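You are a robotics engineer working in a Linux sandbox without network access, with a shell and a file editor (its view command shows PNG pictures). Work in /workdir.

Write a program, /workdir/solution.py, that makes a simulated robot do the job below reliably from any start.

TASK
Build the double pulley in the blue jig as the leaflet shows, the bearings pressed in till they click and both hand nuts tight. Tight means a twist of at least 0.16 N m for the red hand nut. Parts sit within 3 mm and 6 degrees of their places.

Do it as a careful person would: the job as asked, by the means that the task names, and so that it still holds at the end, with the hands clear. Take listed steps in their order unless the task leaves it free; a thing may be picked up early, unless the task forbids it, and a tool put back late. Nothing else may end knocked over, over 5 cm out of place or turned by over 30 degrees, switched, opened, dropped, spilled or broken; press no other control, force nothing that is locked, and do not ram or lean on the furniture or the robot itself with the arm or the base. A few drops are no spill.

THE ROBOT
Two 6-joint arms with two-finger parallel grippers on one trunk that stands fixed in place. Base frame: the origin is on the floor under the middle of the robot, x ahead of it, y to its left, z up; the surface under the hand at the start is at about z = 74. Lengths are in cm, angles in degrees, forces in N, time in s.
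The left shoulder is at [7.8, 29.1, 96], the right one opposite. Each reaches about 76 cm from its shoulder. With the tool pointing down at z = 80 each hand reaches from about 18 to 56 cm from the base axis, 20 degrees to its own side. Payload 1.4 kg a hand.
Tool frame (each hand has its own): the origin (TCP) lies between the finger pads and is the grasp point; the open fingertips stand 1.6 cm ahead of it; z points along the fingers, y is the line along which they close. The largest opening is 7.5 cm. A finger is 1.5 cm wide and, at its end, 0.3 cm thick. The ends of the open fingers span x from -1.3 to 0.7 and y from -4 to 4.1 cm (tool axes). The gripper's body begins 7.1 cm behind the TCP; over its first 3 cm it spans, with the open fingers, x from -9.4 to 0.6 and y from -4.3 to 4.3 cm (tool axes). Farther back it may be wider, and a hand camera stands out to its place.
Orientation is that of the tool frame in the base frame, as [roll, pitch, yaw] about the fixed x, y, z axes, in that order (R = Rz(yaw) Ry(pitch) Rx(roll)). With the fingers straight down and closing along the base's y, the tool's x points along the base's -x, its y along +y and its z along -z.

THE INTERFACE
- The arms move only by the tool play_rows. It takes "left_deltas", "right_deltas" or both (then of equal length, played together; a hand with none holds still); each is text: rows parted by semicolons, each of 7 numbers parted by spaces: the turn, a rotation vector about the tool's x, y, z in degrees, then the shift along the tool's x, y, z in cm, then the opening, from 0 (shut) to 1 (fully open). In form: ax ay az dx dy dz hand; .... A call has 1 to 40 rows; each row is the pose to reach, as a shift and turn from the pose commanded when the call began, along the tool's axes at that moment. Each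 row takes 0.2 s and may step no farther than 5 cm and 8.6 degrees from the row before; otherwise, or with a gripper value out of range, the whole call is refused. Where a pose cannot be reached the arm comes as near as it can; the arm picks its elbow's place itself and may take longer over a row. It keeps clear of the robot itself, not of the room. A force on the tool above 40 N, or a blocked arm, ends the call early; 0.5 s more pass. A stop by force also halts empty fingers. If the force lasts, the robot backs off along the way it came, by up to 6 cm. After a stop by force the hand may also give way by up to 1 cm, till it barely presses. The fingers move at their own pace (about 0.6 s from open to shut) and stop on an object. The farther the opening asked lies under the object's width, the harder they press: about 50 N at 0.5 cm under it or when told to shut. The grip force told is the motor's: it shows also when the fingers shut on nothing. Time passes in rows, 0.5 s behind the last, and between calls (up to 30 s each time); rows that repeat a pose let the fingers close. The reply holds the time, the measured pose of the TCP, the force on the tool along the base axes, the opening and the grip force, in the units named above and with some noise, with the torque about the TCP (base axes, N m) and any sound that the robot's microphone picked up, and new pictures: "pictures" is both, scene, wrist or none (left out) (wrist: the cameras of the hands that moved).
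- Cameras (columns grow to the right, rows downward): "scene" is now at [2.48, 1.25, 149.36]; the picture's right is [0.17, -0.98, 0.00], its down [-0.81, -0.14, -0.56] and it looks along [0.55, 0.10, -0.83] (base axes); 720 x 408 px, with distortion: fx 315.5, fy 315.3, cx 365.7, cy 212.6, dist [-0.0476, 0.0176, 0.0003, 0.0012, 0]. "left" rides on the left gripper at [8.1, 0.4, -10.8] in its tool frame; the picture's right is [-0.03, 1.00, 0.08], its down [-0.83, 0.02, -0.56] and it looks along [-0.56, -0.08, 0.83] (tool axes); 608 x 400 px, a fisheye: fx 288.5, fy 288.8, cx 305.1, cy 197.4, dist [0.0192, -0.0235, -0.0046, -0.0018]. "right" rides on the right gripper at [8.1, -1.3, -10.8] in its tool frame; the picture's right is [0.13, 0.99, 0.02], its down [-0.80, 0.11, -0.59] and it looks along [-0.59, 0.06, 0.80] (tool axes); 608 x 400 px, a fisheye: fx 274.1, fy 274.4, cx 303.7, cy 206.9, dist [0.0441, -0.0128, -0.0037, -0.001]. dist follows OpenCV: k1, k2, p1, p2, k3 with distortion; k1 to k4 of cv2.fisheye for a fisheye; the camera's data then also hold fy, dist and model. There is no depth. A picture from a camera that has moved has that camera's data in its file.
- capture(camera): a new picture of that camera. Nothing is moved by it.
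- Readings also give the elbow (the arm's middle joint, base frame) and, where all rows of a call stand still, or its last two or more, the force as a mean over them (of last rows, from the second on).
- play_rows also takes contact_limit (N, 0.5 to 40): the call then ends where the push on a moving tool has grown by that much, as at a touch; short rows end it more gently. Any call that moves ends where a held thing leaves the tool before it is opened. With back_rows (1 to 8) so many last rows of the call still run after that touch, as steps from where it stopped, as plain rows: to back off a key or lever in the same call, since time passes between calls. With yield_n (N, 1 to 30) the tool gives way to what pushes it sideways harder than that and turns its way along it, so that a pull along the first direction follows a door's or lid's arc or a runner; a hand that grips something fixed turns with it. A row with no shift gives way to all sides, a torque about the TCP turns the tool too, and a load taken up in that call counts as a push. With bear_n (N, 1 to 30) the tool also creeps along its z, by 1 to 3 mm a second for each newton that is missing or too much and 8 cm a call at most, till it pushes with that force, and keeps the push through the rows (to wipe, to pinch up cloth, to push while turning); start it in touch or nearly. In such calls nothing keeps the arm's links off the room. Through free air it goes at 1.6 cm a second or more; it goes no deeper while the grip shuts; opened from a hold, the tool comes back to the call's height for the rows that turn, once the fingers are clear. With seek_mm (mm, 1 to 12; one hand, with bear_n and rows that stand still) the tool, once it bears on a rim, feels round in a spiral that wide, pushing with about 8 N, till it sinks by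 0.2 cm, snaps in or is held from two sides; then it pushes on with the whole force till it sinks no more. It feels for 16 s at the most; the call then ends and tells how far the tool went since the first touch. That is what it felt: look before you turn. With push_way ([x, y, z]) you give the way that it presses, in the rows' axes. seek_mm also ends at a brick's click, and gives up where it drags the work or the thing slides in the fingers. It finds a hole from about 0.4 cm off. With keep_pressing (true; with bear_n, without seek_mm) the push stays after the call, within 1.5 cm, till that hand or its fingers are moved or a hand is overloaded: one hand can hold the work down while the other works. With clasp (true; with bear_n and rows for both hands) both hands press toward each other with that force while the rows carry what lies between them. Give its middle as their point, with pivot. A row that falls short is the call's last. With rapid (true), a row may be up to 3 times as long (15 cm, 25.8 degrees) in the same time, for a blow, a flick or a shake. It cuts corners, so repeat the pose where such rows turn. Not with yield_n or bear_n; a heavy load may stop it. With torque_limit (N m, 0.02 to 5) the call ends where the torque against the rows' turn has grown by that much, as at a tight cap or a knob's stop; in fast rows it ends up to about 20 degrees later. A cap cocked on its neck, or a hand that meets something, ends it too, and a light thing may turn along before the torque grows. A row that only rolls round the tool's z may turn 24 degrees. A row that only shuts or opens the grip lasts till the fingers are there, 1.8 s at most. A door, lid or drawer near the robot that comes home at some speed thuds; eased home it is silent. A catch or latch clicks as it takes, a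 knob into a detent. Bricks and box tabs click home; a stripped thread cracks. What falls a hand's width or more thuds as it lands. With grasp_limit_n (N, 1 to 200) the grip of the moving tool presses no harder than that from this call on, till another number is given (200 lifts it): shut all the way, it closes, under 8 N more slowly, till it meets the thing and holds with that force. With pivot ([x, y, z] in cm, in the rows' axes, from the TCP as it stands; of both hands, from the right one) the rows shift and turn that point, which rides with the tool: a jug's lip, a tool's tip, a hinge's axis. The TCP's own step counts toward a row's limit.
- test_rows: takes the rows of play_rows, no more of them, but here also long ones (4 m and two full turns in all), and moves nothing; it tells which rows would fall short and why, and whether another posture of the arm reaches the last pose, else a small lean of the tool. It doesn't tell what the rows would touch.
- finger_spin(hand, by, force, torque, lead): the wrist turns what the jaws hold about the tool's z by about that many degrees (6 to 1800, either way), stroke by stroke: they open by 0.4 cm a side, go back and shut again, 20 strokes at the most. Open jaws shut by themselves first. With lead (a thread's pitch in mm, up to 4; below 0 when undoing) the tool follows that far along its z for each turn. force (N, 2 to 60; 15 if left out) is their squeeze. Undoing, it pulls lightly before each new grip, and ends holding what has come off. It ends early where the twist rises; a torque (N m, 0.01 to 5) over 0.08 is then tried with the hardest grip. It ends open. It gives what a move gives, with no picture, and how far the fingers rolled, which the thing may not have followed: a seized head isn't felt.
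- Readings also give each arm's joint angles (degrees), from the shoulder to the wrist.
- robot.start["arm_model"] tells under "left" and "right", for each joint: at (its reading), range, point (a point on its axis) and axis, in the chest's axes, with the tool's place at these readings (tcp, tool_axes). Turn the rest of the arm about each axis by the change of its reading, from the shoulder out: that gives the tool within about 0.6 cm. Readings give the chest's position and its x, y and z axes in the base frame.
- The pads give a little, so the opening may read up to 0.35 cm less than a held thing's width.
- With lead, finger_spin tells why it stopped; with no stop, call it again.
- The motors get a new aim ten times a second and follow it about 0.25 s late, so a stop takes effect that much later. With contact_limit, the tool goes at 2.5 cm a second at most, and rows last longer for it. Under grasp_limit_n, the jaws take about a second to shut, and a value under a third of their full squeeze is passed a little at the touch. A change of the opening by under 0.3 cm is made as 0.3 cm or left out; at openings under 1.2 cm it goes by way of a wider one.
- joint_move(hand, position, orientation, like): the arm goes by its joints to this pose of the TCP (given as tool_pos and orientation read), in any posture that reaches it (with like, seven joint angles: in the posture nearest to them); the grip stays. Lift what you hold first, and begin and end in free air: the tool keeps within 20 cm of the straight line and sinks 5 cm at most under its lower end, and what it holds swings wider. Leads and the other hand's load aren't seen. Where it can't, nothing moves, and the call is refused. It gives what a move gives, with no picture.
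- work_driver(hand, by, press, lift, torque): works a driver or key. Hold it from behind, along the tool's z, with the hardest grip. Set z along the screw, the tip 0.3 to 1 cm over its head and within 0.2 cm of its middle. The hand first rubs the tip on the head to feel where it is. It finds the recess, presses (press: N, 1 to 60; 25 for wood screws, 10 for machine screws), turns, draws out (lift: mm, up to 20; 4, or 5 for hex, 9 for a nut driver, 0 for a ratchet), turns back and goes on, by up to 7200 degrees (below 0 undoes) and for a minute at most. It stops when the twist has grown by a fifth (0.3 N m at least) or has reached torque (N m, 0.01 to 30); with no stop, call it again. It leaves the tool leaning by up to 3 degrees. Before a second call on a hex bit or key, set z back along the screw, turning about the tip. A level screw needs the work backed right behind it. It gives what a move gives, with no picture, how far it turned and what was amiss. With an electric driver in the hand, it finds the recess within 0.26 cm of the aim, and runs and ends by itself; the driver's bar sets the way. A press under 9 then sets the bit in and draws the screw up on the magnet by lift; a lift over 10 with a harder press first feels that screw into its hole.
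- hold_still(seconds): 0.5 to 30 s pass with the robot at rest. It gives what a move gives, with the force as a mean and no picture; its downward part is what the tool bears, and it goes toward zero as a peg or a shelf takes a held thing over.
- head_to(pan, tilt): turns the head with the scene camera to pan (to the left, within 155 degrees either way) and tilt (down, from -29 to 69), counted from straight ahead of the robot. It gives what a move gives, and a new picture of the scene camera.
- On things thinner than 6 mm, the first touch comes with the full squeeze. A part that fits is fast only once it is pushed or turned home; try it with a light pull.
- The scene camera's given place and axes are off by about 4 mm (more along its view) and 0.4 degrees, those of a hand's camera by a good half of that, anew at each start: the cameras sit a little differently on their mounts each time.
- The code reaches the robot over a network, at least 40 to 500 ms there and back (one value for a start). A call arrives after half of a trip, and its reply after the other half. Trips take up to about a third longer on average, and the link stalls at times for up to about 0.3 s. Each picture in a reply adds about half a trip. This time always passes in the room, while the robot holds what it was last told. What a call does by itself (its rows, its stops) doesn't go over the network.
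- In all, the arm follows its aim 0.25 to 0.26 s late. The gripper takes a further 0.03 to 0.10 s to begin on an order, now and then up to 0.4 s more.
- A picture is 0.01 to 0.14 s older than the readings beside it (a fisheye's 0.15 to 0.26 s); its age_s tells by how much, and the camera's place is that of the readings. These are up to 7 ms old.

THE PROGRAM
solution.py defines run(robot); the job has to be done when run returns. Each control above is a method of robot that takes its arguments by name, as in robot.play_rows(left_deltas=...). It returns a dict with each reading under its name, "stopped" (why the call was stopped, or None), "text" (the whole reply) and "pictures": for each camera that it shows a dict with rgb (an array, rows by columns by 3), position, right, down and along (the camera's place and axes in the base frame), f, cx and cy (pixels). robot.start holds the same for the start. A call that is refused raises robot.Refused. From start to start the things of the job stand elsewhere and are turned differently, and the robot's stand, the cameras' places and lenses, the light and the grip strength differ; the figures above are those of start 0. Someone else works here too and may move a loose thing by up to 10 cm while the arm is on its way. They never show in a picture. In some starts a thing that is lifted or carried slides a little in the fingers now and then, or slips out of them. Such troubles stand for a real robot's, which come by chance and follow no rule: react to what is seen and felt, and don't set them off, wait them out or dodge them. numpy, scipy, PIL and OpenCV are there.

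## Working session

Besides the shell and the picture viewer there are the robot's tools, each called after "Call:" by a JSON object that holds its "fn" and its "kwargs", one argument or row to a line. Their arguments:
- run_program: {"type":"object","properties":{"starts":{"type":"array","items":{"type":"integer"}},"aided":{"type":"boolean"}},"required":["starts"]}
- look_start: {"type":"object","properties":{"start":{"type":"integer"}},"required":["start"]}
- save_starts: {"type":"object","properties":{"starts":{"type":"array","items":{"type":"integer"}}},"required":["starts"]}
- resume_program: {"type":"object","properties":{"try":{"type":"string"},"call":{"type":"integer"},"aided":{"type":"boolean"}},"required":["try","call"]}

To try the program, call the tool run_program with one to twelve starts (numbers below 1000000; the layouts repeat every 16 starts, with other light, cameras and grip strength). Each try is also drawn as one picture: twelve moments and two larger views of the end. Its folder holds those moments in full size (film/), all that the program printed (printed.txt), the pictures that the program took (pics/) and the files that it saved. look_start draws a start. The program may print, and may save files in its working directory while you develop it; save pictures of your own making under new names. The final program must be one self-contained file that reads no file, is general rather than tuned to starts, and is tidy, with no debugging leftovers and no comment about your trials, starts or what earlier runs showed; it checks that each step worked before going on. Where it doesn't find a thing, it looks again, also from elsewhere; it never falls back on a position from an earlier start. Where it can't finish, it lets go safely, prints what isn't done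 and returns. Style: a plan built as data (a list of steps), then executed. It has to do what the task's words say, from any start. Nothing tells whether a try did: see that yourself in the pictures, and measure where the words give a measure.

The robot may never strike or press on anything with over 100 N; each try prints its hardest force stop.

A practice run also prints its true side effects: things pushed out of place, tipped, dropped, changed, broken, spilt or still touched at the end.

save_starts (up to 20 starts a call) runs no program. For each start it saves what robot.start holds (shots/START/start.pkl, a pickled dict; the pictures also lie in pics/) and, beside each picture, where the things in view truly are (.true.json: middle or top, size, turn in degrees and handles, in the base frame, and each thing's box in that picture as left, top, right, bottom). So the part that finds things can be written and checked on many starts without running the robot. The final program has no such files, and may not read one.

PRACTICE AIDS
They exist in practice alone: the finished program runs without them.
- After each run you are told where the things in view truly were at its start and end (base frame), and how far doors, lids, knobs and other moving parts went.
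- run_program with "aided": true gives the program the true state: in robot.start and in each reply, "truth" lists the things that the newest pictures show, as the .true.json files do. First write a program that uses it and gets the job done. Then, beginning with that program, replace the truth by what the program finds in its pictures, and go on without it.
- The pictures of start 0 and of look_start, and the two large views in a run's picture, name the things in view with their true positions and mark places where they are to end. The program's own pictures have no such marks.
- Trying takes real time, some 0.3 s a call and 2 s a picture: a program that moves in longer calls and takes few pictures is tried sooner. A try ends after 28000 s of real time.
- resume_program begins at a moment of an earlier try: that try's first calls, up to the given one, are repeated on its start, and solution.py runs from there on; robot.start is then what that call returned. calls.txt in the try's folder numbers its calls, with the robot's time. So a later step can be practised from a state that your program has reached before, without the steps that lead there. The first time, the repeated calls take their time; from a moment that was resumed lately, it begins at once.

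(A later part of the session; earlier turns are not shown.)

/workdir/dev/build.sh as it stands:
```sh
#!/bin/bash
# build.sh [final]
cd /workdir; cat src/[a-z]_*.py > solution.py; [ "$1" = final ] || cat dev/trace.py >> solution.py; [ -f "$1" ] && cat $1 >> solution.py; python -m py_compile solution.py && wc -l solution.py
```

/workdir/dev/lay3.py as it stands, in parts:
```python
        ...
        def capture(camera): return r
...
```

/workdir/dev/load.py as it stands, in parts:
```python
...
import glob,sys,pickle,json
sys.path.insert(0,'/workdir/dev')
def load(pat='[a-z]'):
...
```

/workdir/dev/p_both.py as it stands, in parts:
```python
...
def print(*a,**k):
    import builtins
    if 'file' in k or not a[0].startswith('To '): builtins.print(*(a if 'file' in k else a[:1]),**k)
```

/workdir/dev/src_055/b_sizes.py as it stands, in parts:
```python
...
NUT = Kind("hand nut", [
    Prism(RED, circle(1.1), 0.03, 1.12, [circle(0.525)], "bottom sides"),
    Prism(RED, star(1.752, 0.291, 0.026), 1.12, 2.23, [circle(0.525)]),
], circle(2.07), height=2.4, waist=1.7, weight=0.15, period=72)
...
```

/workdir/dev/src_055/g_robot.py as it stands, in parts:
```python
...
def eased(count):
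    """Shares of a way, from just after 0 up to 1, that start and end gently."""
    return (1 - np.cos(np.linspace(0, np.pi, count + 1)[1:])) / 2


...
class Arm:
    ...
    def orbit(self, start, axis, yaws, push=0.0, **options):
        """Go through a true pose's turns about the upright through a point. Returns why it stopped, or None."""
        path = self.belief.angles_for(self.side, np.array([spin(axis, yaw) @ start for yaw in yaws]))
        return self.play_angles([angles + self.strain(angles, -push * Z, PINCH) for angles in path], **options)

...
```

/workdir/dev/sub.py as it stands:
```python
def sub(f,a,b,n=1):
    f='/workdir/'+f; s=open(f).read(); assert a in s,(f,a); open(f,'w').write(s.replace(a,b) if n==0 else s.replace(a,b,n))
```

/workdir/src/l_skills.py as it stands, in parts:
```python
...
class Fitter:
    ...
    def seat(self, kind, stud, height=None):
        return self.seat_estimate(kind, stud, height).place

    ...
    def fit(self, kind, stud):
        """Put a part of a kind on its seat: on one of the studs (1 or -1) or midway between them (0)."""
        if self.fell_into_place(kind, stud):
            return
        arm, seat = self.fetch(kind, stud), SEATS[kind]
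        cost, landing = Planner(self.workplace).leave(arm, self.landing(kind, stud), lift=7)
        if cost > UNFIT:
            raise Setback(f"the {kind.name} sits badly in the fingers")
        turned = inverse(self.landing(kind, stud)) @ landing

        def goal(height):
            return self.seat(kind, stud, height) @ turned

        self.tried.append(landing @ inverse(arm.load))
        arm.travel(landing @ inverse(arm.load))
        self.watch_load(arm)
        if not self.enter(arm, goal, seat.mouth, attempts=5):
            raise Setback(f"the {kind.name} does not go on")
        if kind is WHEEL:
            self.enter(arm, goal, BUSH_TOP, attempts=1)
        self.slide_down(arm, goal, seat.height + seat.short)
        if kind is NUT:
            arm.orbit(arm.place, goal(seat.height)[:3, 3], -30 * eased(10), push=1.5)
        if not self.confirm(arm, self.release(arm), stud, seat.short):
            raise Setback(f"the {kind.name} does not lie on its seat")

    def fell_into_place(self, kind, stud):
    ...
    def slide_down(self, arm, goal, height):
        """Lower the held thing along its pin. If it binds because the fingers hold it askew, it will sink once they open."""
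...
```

```bash
cd /workdir && awk '/STEP lay the drilled/{on=1} /STEP tighten the first/{n++} n&&k++>8{exit} on' runs/059_start245/trace.txt | cut -c1-190; sed -n '455,485p' runs/055_start245/calls.txt | tr '\n' ';'; cat src/f_belief.py | sed -n '60,260p'
```

```text
345 STEP lay the drilled plate on cpu 82 scale 0.939
345  take dril3 right cost 1.9 pitch 20 roll 0 at [49.84 -37.46] q [-8 49 81 43 15 52] to [51.09 -16.48] [ 18  62  45  88  16 118]
347   take     r dril3 q0.50/1.7/158  base[-22.11 -3.46 -0.80] y36.7 t0.2 pinch[-0.51 0.18 11.57] op5.71 F-0 TRUE d[-0.6 0.0 0.1] t0
349   close_in r dril3 q0.48/1.1/204  base[-22.08 -3.47 -0.80] y36.9 t0.2 pinch[-0.03 -0.12 2.16] op5.71 F0 TRUE d[-0.5 0.0 0.1] t0
351   close_in r dril3 q0.47/0.9/204  base[-22.06 -3.48 -0.80] y36.9 t0.2 pinch[-0.08 -0.06 0.67] op5.71 F0 TRUE d[-0.5 0.1 0.1] t0
353   grasp    r dril3 q0.52/0.7/188  base[-22.11 -3.40 -0.79] y36.8 t0.4 pinch[-0.04 0.01 0.70] op4.03 F0 TRUE d[-0.6 0.0 0.1] t0
355   take     r dril3 q0.71/1.4/187  base[-22.13 -3.29 2.31] y36.9 t0.6 pinch[-0.05 0.03 0.68] op4.03 F-1 TRUE d[-0.5 0.0 0.1] t0
358   fit      r dril3 q0.56/1.6/186  base[-0.38 0.01 10.64] y179.4 t0.4 pinch[-0.02 0.03 0.68] op4.03 F-1 TRUE d[-0.3 0.1 0.2] t0
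360   enter    r dril3 q0.58/0.8/187  base[-0.03 0.36 6.86] y-179.5 t0.5 pinch[-0.12 -0.03 0.60] op4.03 F-1 TRUE d[-0.3 -0.0 0.2] t0
362   enter    r dril3 q0.53/1.0/187  base[-0.00 -0.07 7.24] y179.9 t0.2 pinch[0.04 0.04 0.65] op4.03 F-2 TRUE d[-0.3 -0.0 0.2] t0
364   enter    r dril3 q0.60/3.9/168  base[-0.06 0.04 5.59] y179.6 t0.7 pinch[-0.03 -0.00 0.63] op4.03 F-1 TRUE d[-0.3 -0.1 0.3] t0
366   slide_do r dril3 q0.70/2.0/160  base[-0.12 0.05 4.67] y-179.5 t0.3 pinch[-0.00 0.01 0.65] op4.03 F-1 TRUE d[-0.3 0.1 0.2] t0
369   confirm  r dril3 q0.81/1.9/146  base[-0.16 0.04 4.68] y-179.8 t0.8 pinch[0.08 -0.34 6.43] op5.74 F1 TRUE d[-0.3 0.1 0.3] t0
369 STEP put the first hand nut on cpu 89 scale 0.939
369  take hand13 right cost 0.8 pitch 25 roll 0 at [46.36 -58.40] q [-33  52  77  31   6  13] to [51.34 -12.74] [20 43 75 42  4 10]
371   take     r hand13 q0.72/2.0/135  base[-44.65 -4.37 -1.81] y-56.6 t0.2 pinch[-0.18 0.17 12.39] op6.02 F0 TRUE d[-0.9 -0.2 0.2] t0
373   close_in r hand13 q0.67/1.0/202  base[-44.65 -4.38 -1.81] y-56.6 t0.2 pinch[0.03 -0.08 4.13] op6.02 F0 TRUE d[-0.9 -0.2 0.2] t0
375   close_in r hand13 q0.62/1.7/217  base[-44.65 -4.38 -1.81] y-56.5 t0.2 pinch[-0.03 -0.04 2.01] op6.02 F-0 TRUE d[-0.9 -0.2 0.2] t0
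377   grasp    r hand13 q0.60/1.1/193  base[-44.74 -4.40 -1.81] y-57.4 t0.7 pinch[-0.05 0.03 2.12] op3.67 F1 TRUE d[-0.9 -0.2 0.2] t0
379   take     r hand13 q0.62/4.3/196  base[-44.66 -4.55 1.38] y-57.3 t1.3 pinch[-0.12 0.11 2.11] op3.67 F-0 TRUE d[-0.7 -0.2 0.1] t0
382   fit      r hand13 q0.58/2.4/197  base[4.58 -0.17 9.79] y0.0 t0.9 pinch[-0.14 -0.13 2.30] op3.67 F0 TRUE d[0.0 0.0 0.2] t1
384   enter    r hand13 q0.59/0.8/197  base[4.56 0.04 6.92] y0.0 t0.1 pinch[-0.16 -0.13 2.30] op3.67 F-2 TRUE d[0.0 0.1 0.2] t1
386   enter    r hand13 q0.62/4.1/189  base[4.74 -0.18 6.11] y-0.6 t1.2 pinch[-0.20 -0.06 2.34] op3.67 F-1 TRUE d[0.1 0.1 0.2] t0
388   slide_do r hand13 q0.63/1.8/187  base[4.71 -0.21 6.10] y-0.3 t1.0 pinch[-0.19 -0.02 2.34] op3.67 F-1 TRUE d[0.0 0.1 0.1] t1
392   confirm  r hand13 q0.69/1.6/191  base[4.65 -0.05 6.09] y-28.3 t1.4 pinch[0.03 -0.01 4.75] op5.95 F1 TRUE d[-0.2 0.0 0.2] t0
392 STEP put the second hand nut on cpu 94 scale 0.940
392  take hand8 right cost 0.2 pitch 15 roll 0 at [29.67 -11.60] q [ 34  23 127  23 -11 -39] to [50.11 -21.57] [ 10  47  66  66 -16 -71]
394   take     r hand8 q0.69/3.3/131  base[1.35 23.43 -1.91] y-7.3 t0.2 pinch[-0.14 -0.13 12.21] op5.95 F0 TRUE d[-0.3 0.3 0.2] t0 !whee5:0.39/2 !guar2:0.30/1 !jig0:0.39/5
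396   close_in r hand8 q0.58/3.2/191  base[1.37 23.30 -1.91] y-7.0 t0.2 pinch[-0.09 0.20 3.78] op5.95 F-1 TRUE d[-0.1 0.3 0.2] t0
398   close_in r hand8 q0.55/1.3/204  base[1.37 23.29 -1.92] y-7.0 t0.2 pinch[-0.22 0.01 1.92] op5.95 F-1 TRUE d[-0.1 0.3 0.2] t0
400   close_in r hand8 q0.53/0.9/207  base[1.37 23.30 -1.92] y-6.9 t0.2 pinch[-0.07 -0.06 1.85] op5.95 F-0 TRUE d[-0.1 0.3 0.2] t0
402   grasp    r hand8 q0.51/0.5/184  base[1.37 23.27 -1.92] y-7.0 t0.3 pinch[-0.15 -0.02 1.87] op3.67 F-0 TRUE d[-0.1 0.3 0.2] t0
404   take     r hand8 q0.50/1.3/184  base[1.44 23.10 1.33] y-7.1 t1.0 pinch[-0.14 -0.01 1.89] op3.67 F-1 TRUE d[-0.1 0.3 0.2] t0 !whee5:0.08/1 !jig0:0.33/5
407   fit      r hand8 q0.57/1.5/184  base[-4.16 -0.03 10.41] y-71.6 t0.9 pinch[-0.21 0.00 1.90] op3.67 F-2 TRUE d[-0.2 -0.0 0.2] t1
409   enter    r hand8 q0.62/1.6/181  base[-4.70 0.03 7.08] y-72.0 t0.4 pinch[-0.18 0.01 1.94] op3.67 F0 TRUE d[-0.3 -0.1 0.2] t0
411   enter    r hand8 q0.63/1.5/181  base[-4.77 -0.01 6.39] y-72.5 t0.3 pinch[-0.22 0.01 1.94] op3.67 F0 TRUE d[-0.2 -0.1 0.1] t0
411   rub
413   enter    r hand8 q0.60/3.6/183  base[-4.53 -0.17 6.09] y-72.8 t0.9 pinch[-0.22 -0.01 1.97] op3.67 F-0 TRUE d[-0.2 -0.0 0.1] t0
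415   slide_do r hand8 q0.61/2.1/184  base[-4.51 -0.18 6.06] y-72.6 t1.0 pinch[-0.25 -0.01 1.97] op3.67 F3 TRUE d[-0.2 -0.0 0.1] t0
419   confirm  r hand8 q0.70/1.2/186  base[-4.58 -0.07 6.11] y-101.3 t0.8 pinch[-0.24 -0.06 4.66] op5.95 F1 TRUE d[-0.4 -0.1 0.2] t0
419 STEP tighten the first hand nut cpu 101 scale 0.940
419   sweep 144 (2.3550900537577326, 'right', 30, 96)
419   sweep 72 (0.27043480090391225, 'right', 20, 48)
419   sweep 144 (2.3550900537577326, 'right', 30, 96)
421   tighten  r hand13 q0.62/1.1/199  base[4.61 -0.02 6.18] y-27.1 t1.3 pinch[-0.29 -0.20 4.55] op5.95 F0 TRUE d[-0.1 0.0 0.3] t0
424   stroke  M0.03
427   tighten  r hand13 q0.55/3.0/222  base[4.61 -0.03 6.14] y-126.6 t1.6 pinch[-0.04 -0.02 2.22] op5.98 F0 TRUE d[-0.3 0.1 0.3] t0
430   stroke  M0.02
433   tighten  r hand13 q0.56/1.3/226  base[4.60 -0.02 6.09] y90.1 t1.7 pinch[0.23 -0.04 2.09] op5.98 F0 TRUE d[-0.1 0.2 0.3] t0
455 928.6 s play_rows;456 928.8 s capture;457 945.2 s play_rows;458 951.1 s play_rows;459 951.2 s capture;460 954.5 s play_rows;461 954.8 s capture;462 957.9 s play_rows;463 958.0 s capture;464 960.2 s play_rows;465 960.4 s capture;466 963.4 s play_rows;467 963.6 s capture;468 967.5 s play_rows;469 973.4 s play_rows;470 973.5 s capture;471 977.7 s play_rows;472 977.8 s capture;473 980.7 s play_rows;474 981.8 s play_rows;475 985.5 s play_rows;476 990.5 s play_rows;477 990.7 s capture;478 995.4 s play_rows;479 998.3 s play_rows;480 998.5 s capture;481 1001.8 s play_rows;482 1005.5 s play_rows;483 1008.3 s play_rows;484 1008.5 s capture;485 1011.4 s play_rows;    def reserve(self, deviations):
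        block = slice(self.used, self.used + len(deviations))
        self.used = block.stop
        self.loosen(block, deviations)
        return block

    def loosen(self, block, deviations):
        self.covariance[block, block] += np.diag(np.square(deviations))

    def derive(self, block, slope):
        """Let a block of unknowns follow from the others as the slope says."""
        self.covariance[block] = slope @ self.covariance
        self.covariance[:, block] = self.covariance @ slope.T

    def centre_readings(self, side):
        """The joints' offsets turn a hand far more than they shift it, so the arm's base makes up for them."""
        self.angles[side] = joint_angles(side, pose(SHOULDERS[side] + [30, 0, -12], FINGERS_DOWN))
        shift = slice(self.bases[side].start, self.bases[side].start + 3)
        slope = np.eye(UNKNOWNS)[shift]
        slope[:, self.offsets[side]] = -0.9 * self.frame(side).slope[:3, self.offsets[side]]
        self.derive(shift, slope)

    def learn(self, rows, values):
        """Take in that rows @ (change of the unknowns) = values, to a noise of one."""
        shared = self.covariance @ rows.T
        gain = np.linalg.solve(rows @ shared + np.eye(len(rows)), shared.T).T
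        self.mean = self.mean + gain @ values
        reduced = self.covariance - gain @ shared.T
        self.covariance = (reduced + reduced.T) / 2

    def settle(self, estimate, deviations):
        """Take in that a pose is no shift and no turn, to within these deviations."""
        self.learn(estimate.slope / deviations[:, None], -difference(estimate.place, np.eye(4)) / deviations)

    @property
    def scale(self):
        return self.mean[self.size]

    @property
    def table(self):
        return self.mean[self.level]

    def adjusted(self, place, block):
        return Estimate(nudged(place, self.mean[block]), np.eye(6, UNKNOWNS, block.start))

    def scaled(self, place):
        """A pose given in the parts' nominal lengths."""
        estimate = Estimate(pose(place[:3, 3] * self.scale, place[:3, :3]))
        estimate.slope[:3, self.size] = place[:3, 3]
        return estimate

    def unscaled(self, estimate):
        position, slope = estimate.place[:3, 3] / self.scale, estimate.slope.copy()
        slope[:3, self.size] -= position
        slope[:3] /= self.scale
        return Estimate(pose(position, estimate.place[:3, :3]), slope)

    def read(self, side, angles):
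        """Take a new reading of an arm. A joint that has moved may lie anywhere in its play again."""
        travel, block = np.abs(angles - self.angles[side]), self.plays[side]
        kept = np.exp(-travel[PLAY_JOINT] / PLAY_TRAVEL - travel.max() / 20)
        self.derive(block, kept[:, None] * np.eye(len(PLAY), UNKNOWNS, block.start))
        self.loosen(block, PLAY * np.sqrt(1 - kept ** 2))
        self.mean[block] *= kept
        self.angles[side] = angles

    def misreading(self, side, angles):
        """How the true joint angles differ from read ones, as a slope against the unknowns."""
        slope = np.eye(6, UNKNOWNS, self.offsets[side].start) + np.eye(6, UNKNOWNS, self.plays[side].start)
        slope[1:5, self.sags[side]] = np.diag(np.sin(np.radians([*np.cumsum(angles[1:4]), angles[4]])))
        return slope

    def shift_share(self, side, angles):
        """The readings are shifted as if the arm's base were, but less so when the elbow is nearly straight.
        This is the share of the shift that is left; over 1 all of it is."""
        swing, shoulder, elbow = np.radians(np.moveaxis(angles, -1, 0)[:3])
        bend = elbow - np.radians(JOINT_RANGES[2, 0])
        lean = shoulder + bend / 2
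        outward = np.stack([np.cos(swing) * np.sin(lean), np.sin(swing) * np.sin(lean), np.cos(lean)], axis=-1)
        stretch = outward @ self.mean[self.bases[side]][:3]
        return np.maximum(3.7 * np.sin(bend / 2 - 0.08 * np.sign(stretch)), 0) / (np.abs(stretch) + 1e-6)

    def hand(self, side):
        misreading = self.misreading(side, self.angles[side])
        angles = self.angles[side] + np.degrees(misreading @ self.mean)
        frames, share = link_frames(side, angles), self.shift_share(side, angles)
        base, fade = self.adjusted(np.eye(4), self.bases[side]), self.plays[side].stop - 1
        fading = np.clip(2.5 - 2 * share, 0, 2) * base.place[:3, 3]
        base.place[:3, 3] = SHOULDERS[side] + min(share, 1) * base.place[:3, 3] + fading * self.mean[fade]
        base.slope[:3] *= min(share, 1)
        base.slope[:3, fade] = fading
        return base @ Estimate(shifted(frames[-1], -SHOULDERS[side]), joint_slopes(frames) @ misreading)

    def angles_for(self, side, tools):
        """The joint readings at which the tool is truly at one or many poses."""
        shift, lean = self.mean[self.bases[side]].reshape(2, 3)
        tools = pose(SHOULDERS[side], rotation(-lean)) @ pose(-SHOULDERS[side]) @ tools
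        angles, positions = joint_angles(side, tools), tools[..., :3, 3].copy()
        for _ in range(4):
            share = self.shift_share(side, angles)
            share = np.minimum(share, 1) + np.clip(2.5 - 2 * share, 0, 2) * self.mean[self.plays[side]][-1]
            tools[..., :3, 3] = positions - np.multiply.outer(share, shift)
            angles = joint_angles(side, tools)
        angles -= np.degrees(self.mean[self.offsets[side]] + self.mean[self.plays[side]][:6])
        sagging = np.sin(np.radians(np.concatenate([np.cumsum(angles[..., 1:4], axis=-1), angles[..., 4:5]], axis=-1)))
        angles[..., 1:5] -= sagging * np.degrees(self.mean[self.sags[side]])
        return angles

    def frame(self, what):
        """The true pose of the table top (None), of a hand or of a thing."""
        if what is None:
            table = Estimate(pose(self.table * Z))
            table.slope[2, self.level] = 1
            return table
        if what in SHOULDERS:
            return self.hand(what)
        return self.frame(what.carrier) @ self.adjusted(what.local, what.unknowns)

    def place(self, what):
        if isinstance(what, Thing):
            return self.place(what.carrier) @ nudged(what.local, self.mean[what.unknowns])
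        return self.frame(what).place

    def relative(self, what, to):
        return self.frame(to).inverse() @ self.frame(what)

    def doubt(self, estimate):
        return estimate.slope @ self.covariance @ estimate.slope.T

    def add(self, kind):
        self.things.append(Thing(kind, self.reserve(np.zeros(6))))
        return self.things[-1]

    def known(self):
        return [thing for thing in self.things if thing.local is not None]

    def put(self, thing, carrier, local):
        self.derive(thing.unknowns, local.slope)
        self.mean[thing.unknowns] = 0
        thing.carrier, thing.local = carrier, local.place

    def lay(self, thing, spot):
        """Take it that a thing stands on the table, roughly at a pose."""
        self.put(thing, None, Estimate(spot))
        self.unsettle(thing, spread(0.5, 0.2 if thing.kind is JIG else 0.3 * spot[2, 3], 0, 8))

    def toss(self, thing, place, angle):
        """Take it that a thing lies roughly at a pose over the table. A small one may be turned by about an angle any way."""
        self.put(thing, None, Estimate(place))
        radii = np.linalg.norm(np.cross(thing.kind.rims - thing.kind.middle, np.eye(3)[:, None]), axis=-1).max(axis=1)
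        self.unsettle(thing, np.r_[0.3, 0.3, 0.3, np.radians(angle) / (1 + radii / 2)], self.place(thing) @ pose(thing.kind.middle))

    @contextmanager
    def supposing(self):
        """Whatever is taken in within this block is forgotten after it."""
        mean, covariance = self.mean.copy(), self.covariance.copy()
        things = [vars(thing).copy() for thing in self.things]
        yield
        self.mean, self.covariance = mean, covariance
        for thing, before in zip(self.things, things):
            vars(thing).update(before)

    def hand_over(self, thing, carrier):
        self.put(thing, carrier, self.relative(thing, carrier))

    def unsettle(self, thing, deviations, about=None):
        """Allow that a thing has stirred by so much, in the axes and about the origin of a pose."""
        place = self.place(thing)
        about = pose(place[:3, 3]) if about is None else about
        stirred = (Estimate(inverse(self.place(thing.carrier)) @ about) @ Estimate(np.eye(4), np.eye(6, UNKNOWNS))
                   @ Estimate(inverse(about) @ place))
        root = stirred.slope[:, :6] * deviations
        self.covariance[thing.unknowns, thing.unknowns] += root @ root.T
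```

```bash
cd /workdir && sed -n '416,442p' runs/055_start245/calls.txt | tr '\n' ';'; cat > dev/p_truth.py <<'E'

def run(robot):
    r=robot.capture(camera='right')
    print(r['right_tool_pos'],r['right_orientation'],r['right_opening'],r['right_wrist_force'])
    for t in r['truth']:
        if 'nut' in t['name'] or 'side plate' in t['name'] or 'spacer' in t['name']: print({k:v for k,v in t.items() if k!='box'})
E
dev/build.sh dev/p_truth.py
```

```text
416 830.8 s play_rows;417 831.0 s capture;418 832.5 s play_rows;419 832.6 s capture;420 835.4 s play_rows;421 835.5 s capture;422 839.1 s play_rows;423 844.6 s play_rows;424 844.7 s capture;425 848.0 s play_rows;426 848.1 s capture;427 851.2 s play_rows;428 851.4 s capture;429 853.8 s play_rows;430 854.0 s capture;431 857.3 s play_rows;432 858.4 s play_rows;433 860.4 s play_rows;434 860.6 s capture;435 864.7 s play_rows;436 866.3 s play_rows;437 866.5 s capture;438 870.6 s play_rows;439 872.4 s play_rows;440 872.6 s capture;441 878.8 s play_rows;442 880.5 s play_rows;2361 solution.py
```

Call:
{"fn": "resume_program", "kwargs": {
  "try": "055_start245",
  "call": 428,
  "aided": true
}}

```text
start 245: the program crashed; ended at 852 s after 1 calls; force stops 0; side effects: pb knob1 is still touched; picture: runs/060_start245/film.png
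truly, at the start (base frame, cm): studded side plate middle [59.7, 4.7, 78.0], turned -132.0 degrees; orange cable guard middle [61.9, -22.1, 76.9], turned 30.0 degrees; drilled side plate middle [50.6, -37.9, 76.3], turned 116.0 degrees; brass bush middle [39.0, -15.8, 76.0], turned 114.0 degrees; black pulley wheel middle [43.6, 20.1, 76.0], turned 150.0 degrees; white spacer middle [30.8, -50.0, 75.5], turned -123.0 degrees; brass bush middle [36.2, -0.8, 76.0], turned 19.0 degrees; black pulley wheel middle [31.3, -33.7, 76.0], turned -33.0 degrees; white spacer middle [28.2, -27.8, 75.5], turned 120.0 degrees; ball bearing middle [62.1, -6.2, 75.5], turned 67.0 degrees; red hand nut middle [30.0, -11.6, 76.1], turned 144.0 degrees; ball bearing middle [41.3, -34.9, 75.5], turned 87.0 degrees; red hand nut middle [47.6, -58.6, 76.1], turned 95.0 degrees; plate rest middle [50.9, -38.4, 75.6], turned -75.0 degrees
truly, at the end (base frame, cm): studded side plate middle [51.3, -17.0, 79.9], turned -101.0 degrees; orange cable guard middle [51.3, -17.0, 79.2], turned 79.0 degrees; drilled side plate middle [51.3, -17.1, 81.3], turned -102.0 degrees; brass bush middle [52.1, -12.9, 78.2], turned 102.0 degrees; black pulley wheel middle [50.5, -21.3, 79.0], turned 141.0 degrees; white spacer middle [52.1, -12.9, 80.7], turned -41.0 degrees; brass bush middle [50.5, -21.3, 78.2], turned -12.0 degrees; black pulley wheel middle [52.1, -12.8, 79.0], turned -28.0 degrees; white spacer middle [50.4, -21.3, 80.7], turned 68.0 degrees; ball bearing middle [50.5, -21.3, 79.8], turned 59.0 degrees; red hand nut middle [30.0, -11.6, 76.1], turned 144.0 degrees; ball bearing middle [52.1, -12.8, 79.8], turned 115.0 degrees; red hand nut middle [51.9, -12.7, 83.8], turned 151.0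 degrees; plate rest middle [50.8, -38.4, 75.6], turned -75.0 degrees; leaflet middle [83.4, -13.8, 87.7], turned -99.0 degrees; yellow weight plate middle [54.2, 65.4, 78.7], turned -11.0 degrees
Traceback (most recent call last):
  File "solution.py", line 2359, in run
    print(r['right_tool_pos'],r['right_orientation'],r['right_opening'],r['right_wrist_force'])
          ~^^^^^^^^^^^^^^^^^^
KeyError: 'right_tool_pos'
```

Call:
{"fn": "resume_program", "kwargs": {
  "try": "055_start245",
  "call": 430,
  "aided": true
}}

```text
start 245: the program crashed; ended at 854 s after 1 calls; force stops 0; side effects: pb knob1 is still touched; picture: runs/061_start245/film.png
truly, at the start (base frame, cm): studded side plate middle [59.7, 4.7, 78.0], turned -132.0 degrees; orange cable guard middle [61.9, -22.1, 76.9], turned 30.0 degrees; drilled side plate middle [50.6, -37.9, 76.3], turned 116.0 degrees; brass bush middle [39.0, -15.8, 76.0], turned 114.0 degrees; black pulley wheel middle [43.6, 20.1, 76.0], turned 150.0 degrees; white spacer middle [30.8, -50.0, 75.5], turned -123.0 degrees; brass bush middle [36.2, -0.8, 76.0], turned 19.0 degrees; black pulley wheel middle [31.3, -33.7, 76.0], turned -33.0 degrees; white spacer middle [28.2, -27.8, 75.5], turned 120.0 degrees; ball bearing middle [62.1, -6.2, 75.5], turned 67.0 degrees; red hand nut middle [30.0, -11.6, 76.1], turned 144.0 degrees; ball bearing middle [41.3, -34.9, 75.5], turned 87.0 degrees; red hand nut middle [47.6, -58.6, 76.1], turned 95.0 degrees; plate rest middle [50.9, -38.4, 75.6], turned -75.0 degrees
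truly, at the end (base frame, cm): studded side plate middle [51.3, -17.0, 79.9], turned -101.0 degrees; orange cable guard middle [51.3, -17.0, 79.2], turned 79.0 degrees; drilled side plate middle [51.3, -17.1, 81.3], turned -102.0 degrees; black pulley wheel middle [50.5, -21.3, 79.0], turned 141.0 degrees; black pulley wheel middle [52.1, -12.8, 79.0], turned -28.0 degrees; red hand nut middle [30.0, -11.6, 76.1], turned 144.0 degrees; ball bearing middle [52.1, -12.8, 79.8], turned 115.0 degrees; red hand nut middle [51.5, -13.0, 84.0], turned 152.0 degrees; plate rest middle [50.8, -38.4, 75.6], turned -75.0 degrees; leaflet middle [83.4, -13.8, 87.7], turned -99.0 degrees; yellow weight plate middle [54.2, 65.4, 78.7], turned -11.0 degrees; red weight plate middle [55.0, 69.7, 80.5], turned -11.0 degrees; blue weight plate middle [55.8, 74.1, 79.5], turned -11.0 degrees
Traceback (most recent call last):
  File "solution.py", line 2359, in run
    print(r['right_tool_pos'],r['right_orientation'],r['right_opening'],r['right_wrist_force'])
          ~^^^^^^^^^^^^^^^^^^
KeyError: 'right_tool_pos'
```

```bash
cd /workdir && sed -n '1,153p' src/g_robot.py; sed -n '/def tighten/,$p' src/l_skills.py
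```

```text
# --------------------------------------------------------------------------------------
# Moving the arms. Goals are true poses; the belief turns them into what the motors read.
# --------------------------------------------------------------------------------------

FULL_OPENING = 7.5
TRAVEL_HEIGHT = 11.5
PINCH = np.array([-0.1, 0.0, 1.0])  # the middle of the pads' ends
FINGERTIPS = np.array([[0.65, 0.0, 1.62], [-0.5, 0.0, 1.62]])
FRICTION_LAG = np.array([0.26, 0.5, 0.4, 0.33, 0.2, 0.29])
STIFFNESS = np.radians([8000, 8000, 8000, 1000, 1000, 1000])  # N cm for a degree
BACKLASH = np.array([0.17, 0, 0, 0, 0.1, 0.1])


class Setback(Exception):
    """A step went wrong and has to be tried afresh."""


def eased(count):
    """Shares of a way, from just after 0 up to 1, that start and end gently."""
    return (1 - np.cos(np.linspace(0, np.pi, count + 1)[1:])) / 2


class Body:
    """The robot, its latest readings and the belief that they feed."""

    def __init__(self, robot):
        self.robot, self.belief, self.readings, self.clicks = robot, Belief(), dict(robot.start), 0
        self.arms, self.in_use = {side: Arm(self, side) for side in SHOULDERS}, None

    def call(self, control, **arguments):
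        try:
            reply = getattr(self.robot, control)(**arguments)
        except self.robot.Refused as refusal:
            raise Setback(f"the robot refused {control}: {refusal}") from refusal
        self.readings.update(reply)
        self.clicks += len(re.findall(r"heard:.*(?:snap|click)", reply["text"]))
        for side, arm in self.arms.items():
            self.belief.read(side, arm.angles)
        return reply

    def aim_at_readings(self):
        """A stop or a move by the joints leaves both arms aiming at where they are."""
        for arm in self.arms.values():
            arm.command = arm.reading

    def use(self, side):
        """One arm, with the other out of its way."""
        for arm in self.arms.values():
            if arm.side != side:
                arm.park()
        self.in_use = self.arms[side]
        return self.in_use


class Arm:
    def __init__(self, body, side):
        self.body, self.belief, self.side = body, body.belief, side
        self.command, self.command_is_known, self.gap = self.reading, True, FULL_OPENING
        self.held, self.grip, self.held_width = None, None, 0.0
        self.mount_is_known = False

    def sensed(self, name):
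        return np.asarray(self.body.readings[f"{self.side}_{name}"], float)

    @property
    def reading(self):
        return pose(self.sensed("tool_pos"), Rotation.from_euler("xyz", self.sensed("orientation"), True).as_matrix())

    @property
    def angles(self):
        return joint_angles(self.side, self.reading)

    @property
    def opening(self):
        return float(self.sensed("opening"))

    @property
    def twist(self):
        """The torque, in N m, that withstands a clockwise turn about the upright."""
        return self.sensed("moment")[2]

    @property
    def place(self):
        return self.belief.place(self.side)

    @property
    def load(self):
        """The pose of the held thing in the tool's frame."""
        return self.belief.relative(self.held, self.side).place

    def play(self, commands, **options):
        """Send poses as the motors read them, one a row. Returns why it stopped, or None."""
        rows = [self.command]
        for command in commands:
            start, step = rows[-1], difference(command, rows[-1])
            count = int(max(np.linalg.norm(step[:3]) / 4.8, np.degrees(np.linalg.norm(step[3:])) / 8.3)) + 1
            rows += [nudged(start, step * (index + 1) / count) for index in range(count)]
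        for first in range(1, len(rows), 40):
            steps = inverse(self.command) @ np.array(rows[first:first + 40])
            table = [[*np.degrees(rotation_vector(step[:3, :3])), *step[:3, 3], self.gap / FULL_OPENING] for step in steps]
            text = "; ".join(" ".join(f"{value:.4f}" for value in row) for row in table)
            reply = self.body.call("play_rows", **{f"{self.side}_deltas": text}, **options)
            stopped = reply["stopped"] or ("out of reach" if "out of reach" in reply["text"] else None)
            if stopped:
                self.command_is_known = False
                self.body.aim_at_readings()
                return stopped
            self.command = rows[first:first + 40][-1]
        return None

    def strain(self, angles, force, point):
        """How far the soft joints must be told to go on for a point on the tool to exert a force."""
        return force @ joint_slopes(link_frames(self.side, angles), point)[:3] / STIFFNESS

    def play_angles(self, path, **options):
        if self.held:
            weight, middle = self.held.kind.weight * self.belief.scale ** 3, apply(self.load, Z)
            path = [angles + self.strain(angles, weight * Z, middle) for angles in path]
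        return self.play([link_frames(self.side, angles)[-1] for angles in np.clip(path, *JOINT_RANGES.T)], **options)

    def move(self, path):
        stopped = self.play_angles(path)
        if stopped:
            raise Setback(f"the {self.side} arm was stopped: {stopped}")

    def shut(self):
        self.gap = 0.0
        self.play([self.command] * 2)

    def open(self, gap):
        """Stop pressing on anything, and open the fingers."""
        self.held, self.gap = None, min(gap, FULL_OPENING)
        self.play_angles([self.angles] * 2)

    def swing(self, goal):
        """Move briskly by the joints to a true pose, without dipping on the way."""
        start, end = self.angles, self.belief.angles_for(self.side, goal)
        tools = [link_frames(self.side, angles)[-1] for angles in np.linspace(start, end, 7)]
        steps = np.array([difference(*pair) for pair in itertools.pairwise(tools)]).reshape(-1, 2, 3)
        shares = np.r_[eased(int(6 * (np.linalg.norm(steps, axis=2) / [2.2, np.radians(5.0)]).max()) + 2), 1]
        path = np.array([link_frames(self.side, start + (end - start) * share)[-1] for share in shares])
        path[:, 2, 3] = np.maximum(path[:, 2, 3], min(tools[0][2, 3], tools[-1][2, 3]))
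        self.move(joint_angles(self.side, path))

    def glide(self, goal, stride=0.5):
        """Move on a straight line to a true pose, leading each joint by its friction."""
        start, step = self.place, difference(goal, self.place)
        count = int(max(np.linalg.norm(step[:3]) / stride, np.degrees(np.linalg.norm(step[3:])) / 4)) + 3
        shares = np.r_[0, eased(count)]
        path = self.belief.angles_for(self.side, np.array([nudged(start, step * share) for share in shares]))
        leads = FRICTION_LAG * np.tanh(np.diff(path, axis=0) / np.diff(shares)[:, None] / 0.08)
        self.move([*(path[1:] + leads), path[-1] + leads[-1], path[-1]])

    def tighten(self, stud):
        """Screw a hand nut down stroke by stroke: briskly while it runs free, then with feeling."""
        nut, grip = self.fitted[NUT, stud], GRIPS[NUT][0]
        planner, place = Planner(self.workplace), self.belief.place(nut)
        span = 144 if planner.sweep(place, grip, 144)[0] < planner.sweep(place, grip, 72)[0] + 4 else 72
        _, side, pitch, first = planner.sweep(place, grip, span)
        arm = self.body.use(side)

        def axis():
            return self.belief.place(nut)[:3, 3]

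        def hold(yaw):
            return pose(axis()) @ grip.hold(self.belief.scale, yaw, pitch)

        def aligned():
            return first - 28 + wrapped(heading(self.belief.place(nut)[:3, 0]) - first + 28, NUT.period)

        self.tried.append(hold(aligned()))
        arm.travel(hold(aligned()), grip.gap)
        for _ in range(3600 // span):
            self.watch(arm, nut, spread(0.01, 0.03, 0.1, 1.5))
            for _ in range(3):
                arm.glide(hold(aligned()))
                if np.abs(difference(arm.place, hold(aligned()))[:3]).max() < 0.25:
                    break
            yaw = aligned()
            arm.shut()
            if abs(arm.opening - grip.width * self.belief.scale) > grip.leeway:
                raise Setback("the fingers missed the hand nut")
            before = arm.place
            tight = self.stroke(arm, nut, hold(yaw), yaw - first + span)
            by = np.degrees(difference(arm.place, before)[5])
            screwed = Estimate(pose(by / 360 * THREAD * Z, turn(Z, by)))
            self.belief.put(nut, self.base, self.belief.relative(nut, self.base) @ screwed)
            self.stir_base()
            arm.open(grip.gap)
            if tight:
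                arm.rise()
                shown = self.watch(arm, nut, spread(0.01, 0.03, 0.1, 3)).shows(nut)
                if not shown or self.belief.relative(nut, self.base).place[2, 3] > (NUT_HOME + 0.25) * self.belief.scale:
                    raise Setback("the hand nut does not sit on the plate")
                return
            back = aligned() - yaw - by
            arm.orbit(hold(yaw + by), axis(), back * np.r_[eased(int(abs(back) / 5.2) + 1), 1])
        raise Setback("the hand nut does not get tight")

    def stroke(self, arm, nut, start, room):
        """Turn the gripped nut clockwise by about as much as there is room. Returns whether it is tight."""
        axis, idle, stopped = self.belief.place(nut)[:3, 3], max(arm.twist, 0), None
        if nut in self.snug:
            for by in np.arange(1.5, min(room + 10, 36), 1.5):
                if arm.orbit(start, axis, [-by], push=3.0):
                    raise Setback("the hand was stopped at the hand nut")
                if arm.twist - idle > TIGHT:
                    return True
        else:
            stopped = arm.orbit(start, axis, -np.arange(4, room + 2, 4), push=2.5, torque_limit=0.2)
        (self.snug.add if stopped or arm.twist - idle > SNUG else self.snug.discard)(nut)
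        return False

    # Ending.

    def let_go(self):
        """Leave both hands empty and clear of everything."""
        for arm in self.body.arms.values():
            if self.holds(arm):
                self.set_down(arm, Planner(self.workplace).resting(arm))
            elif arm.held:
                self.release(arm)
            elif not arm.gap:
                arm.open(arm.opening + 2)
            arm.rise()

    def withdraw(self):
        for arm in self.body.arms.values():
            arm.park()
```

```bash
cd /workdir && grep -n "kind is WHEEL" -A8 src/l_skills.py && cat > /tmp/ed.py <<'E'
import sys; sys.path.insert(0,'/workdir/dev')
from sub import sub
sub('src/l_skills.py','''        self.slide_down(arm, goal, seat.height + seat.short)
        if kind is NUT:
            arm.orbit(arm.place, goal(seat.height)[:3, 3], -30 * eased(10), push=1.5)
''','''        if kind is NUT:
            arm.orbit(arm.place, goal(seat.height)[:3, 3], -30 * eased(10), push=1.5)
        else:
            self.slide_down(arm, goal, seat.height + seat.short)
''')
E
python3 /tmp/ed.py; grep -n "kind is WHEEL" -A9 src/l_skills.py; diff -r dev/src_055 src | grep -c '^[<>]'; dev/build.sh
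```

```text
217:        if kind is WHEEL:
218-            self.enter(arm, goal, BUSH_TOP, attempts=1)
219-        self.slide_down(arm, goal, seat.height + seat.short)
220-        if kind is NUT:
221-            arm.orbit(arm.place, goal(seat.height)[:3, 3], -30 * eased(10), push=1.5)
222-        if not self.confirm(arm, self.release(arm), stud, seat.short):
223-            raise Setback(f"the {kind.name} does not lie on its seat")
224-
225-    def fell_into_place(self, kind, stud):
217:        if kind is WHEEL:
218-            self.enter(arm, goal, BUSH_TOP, attempts=1)
219-        if kind is NUT:
220-            arm.orbit(arm.place, goal(seat.height)[:3, 3], -30 * eased(10), push=1.5)
221-        else:
222-            self.slide_down(arm, goal, seat.height + seat.short)
223-        if not self.confirm(arm, self.release(arm), stud, seat.short):
224-            raise Setback(f"the {kind.name} does not lie on its seat")
225-
226-    def fell_into_place(self, kind, stud):
41
2356 solution.py
```

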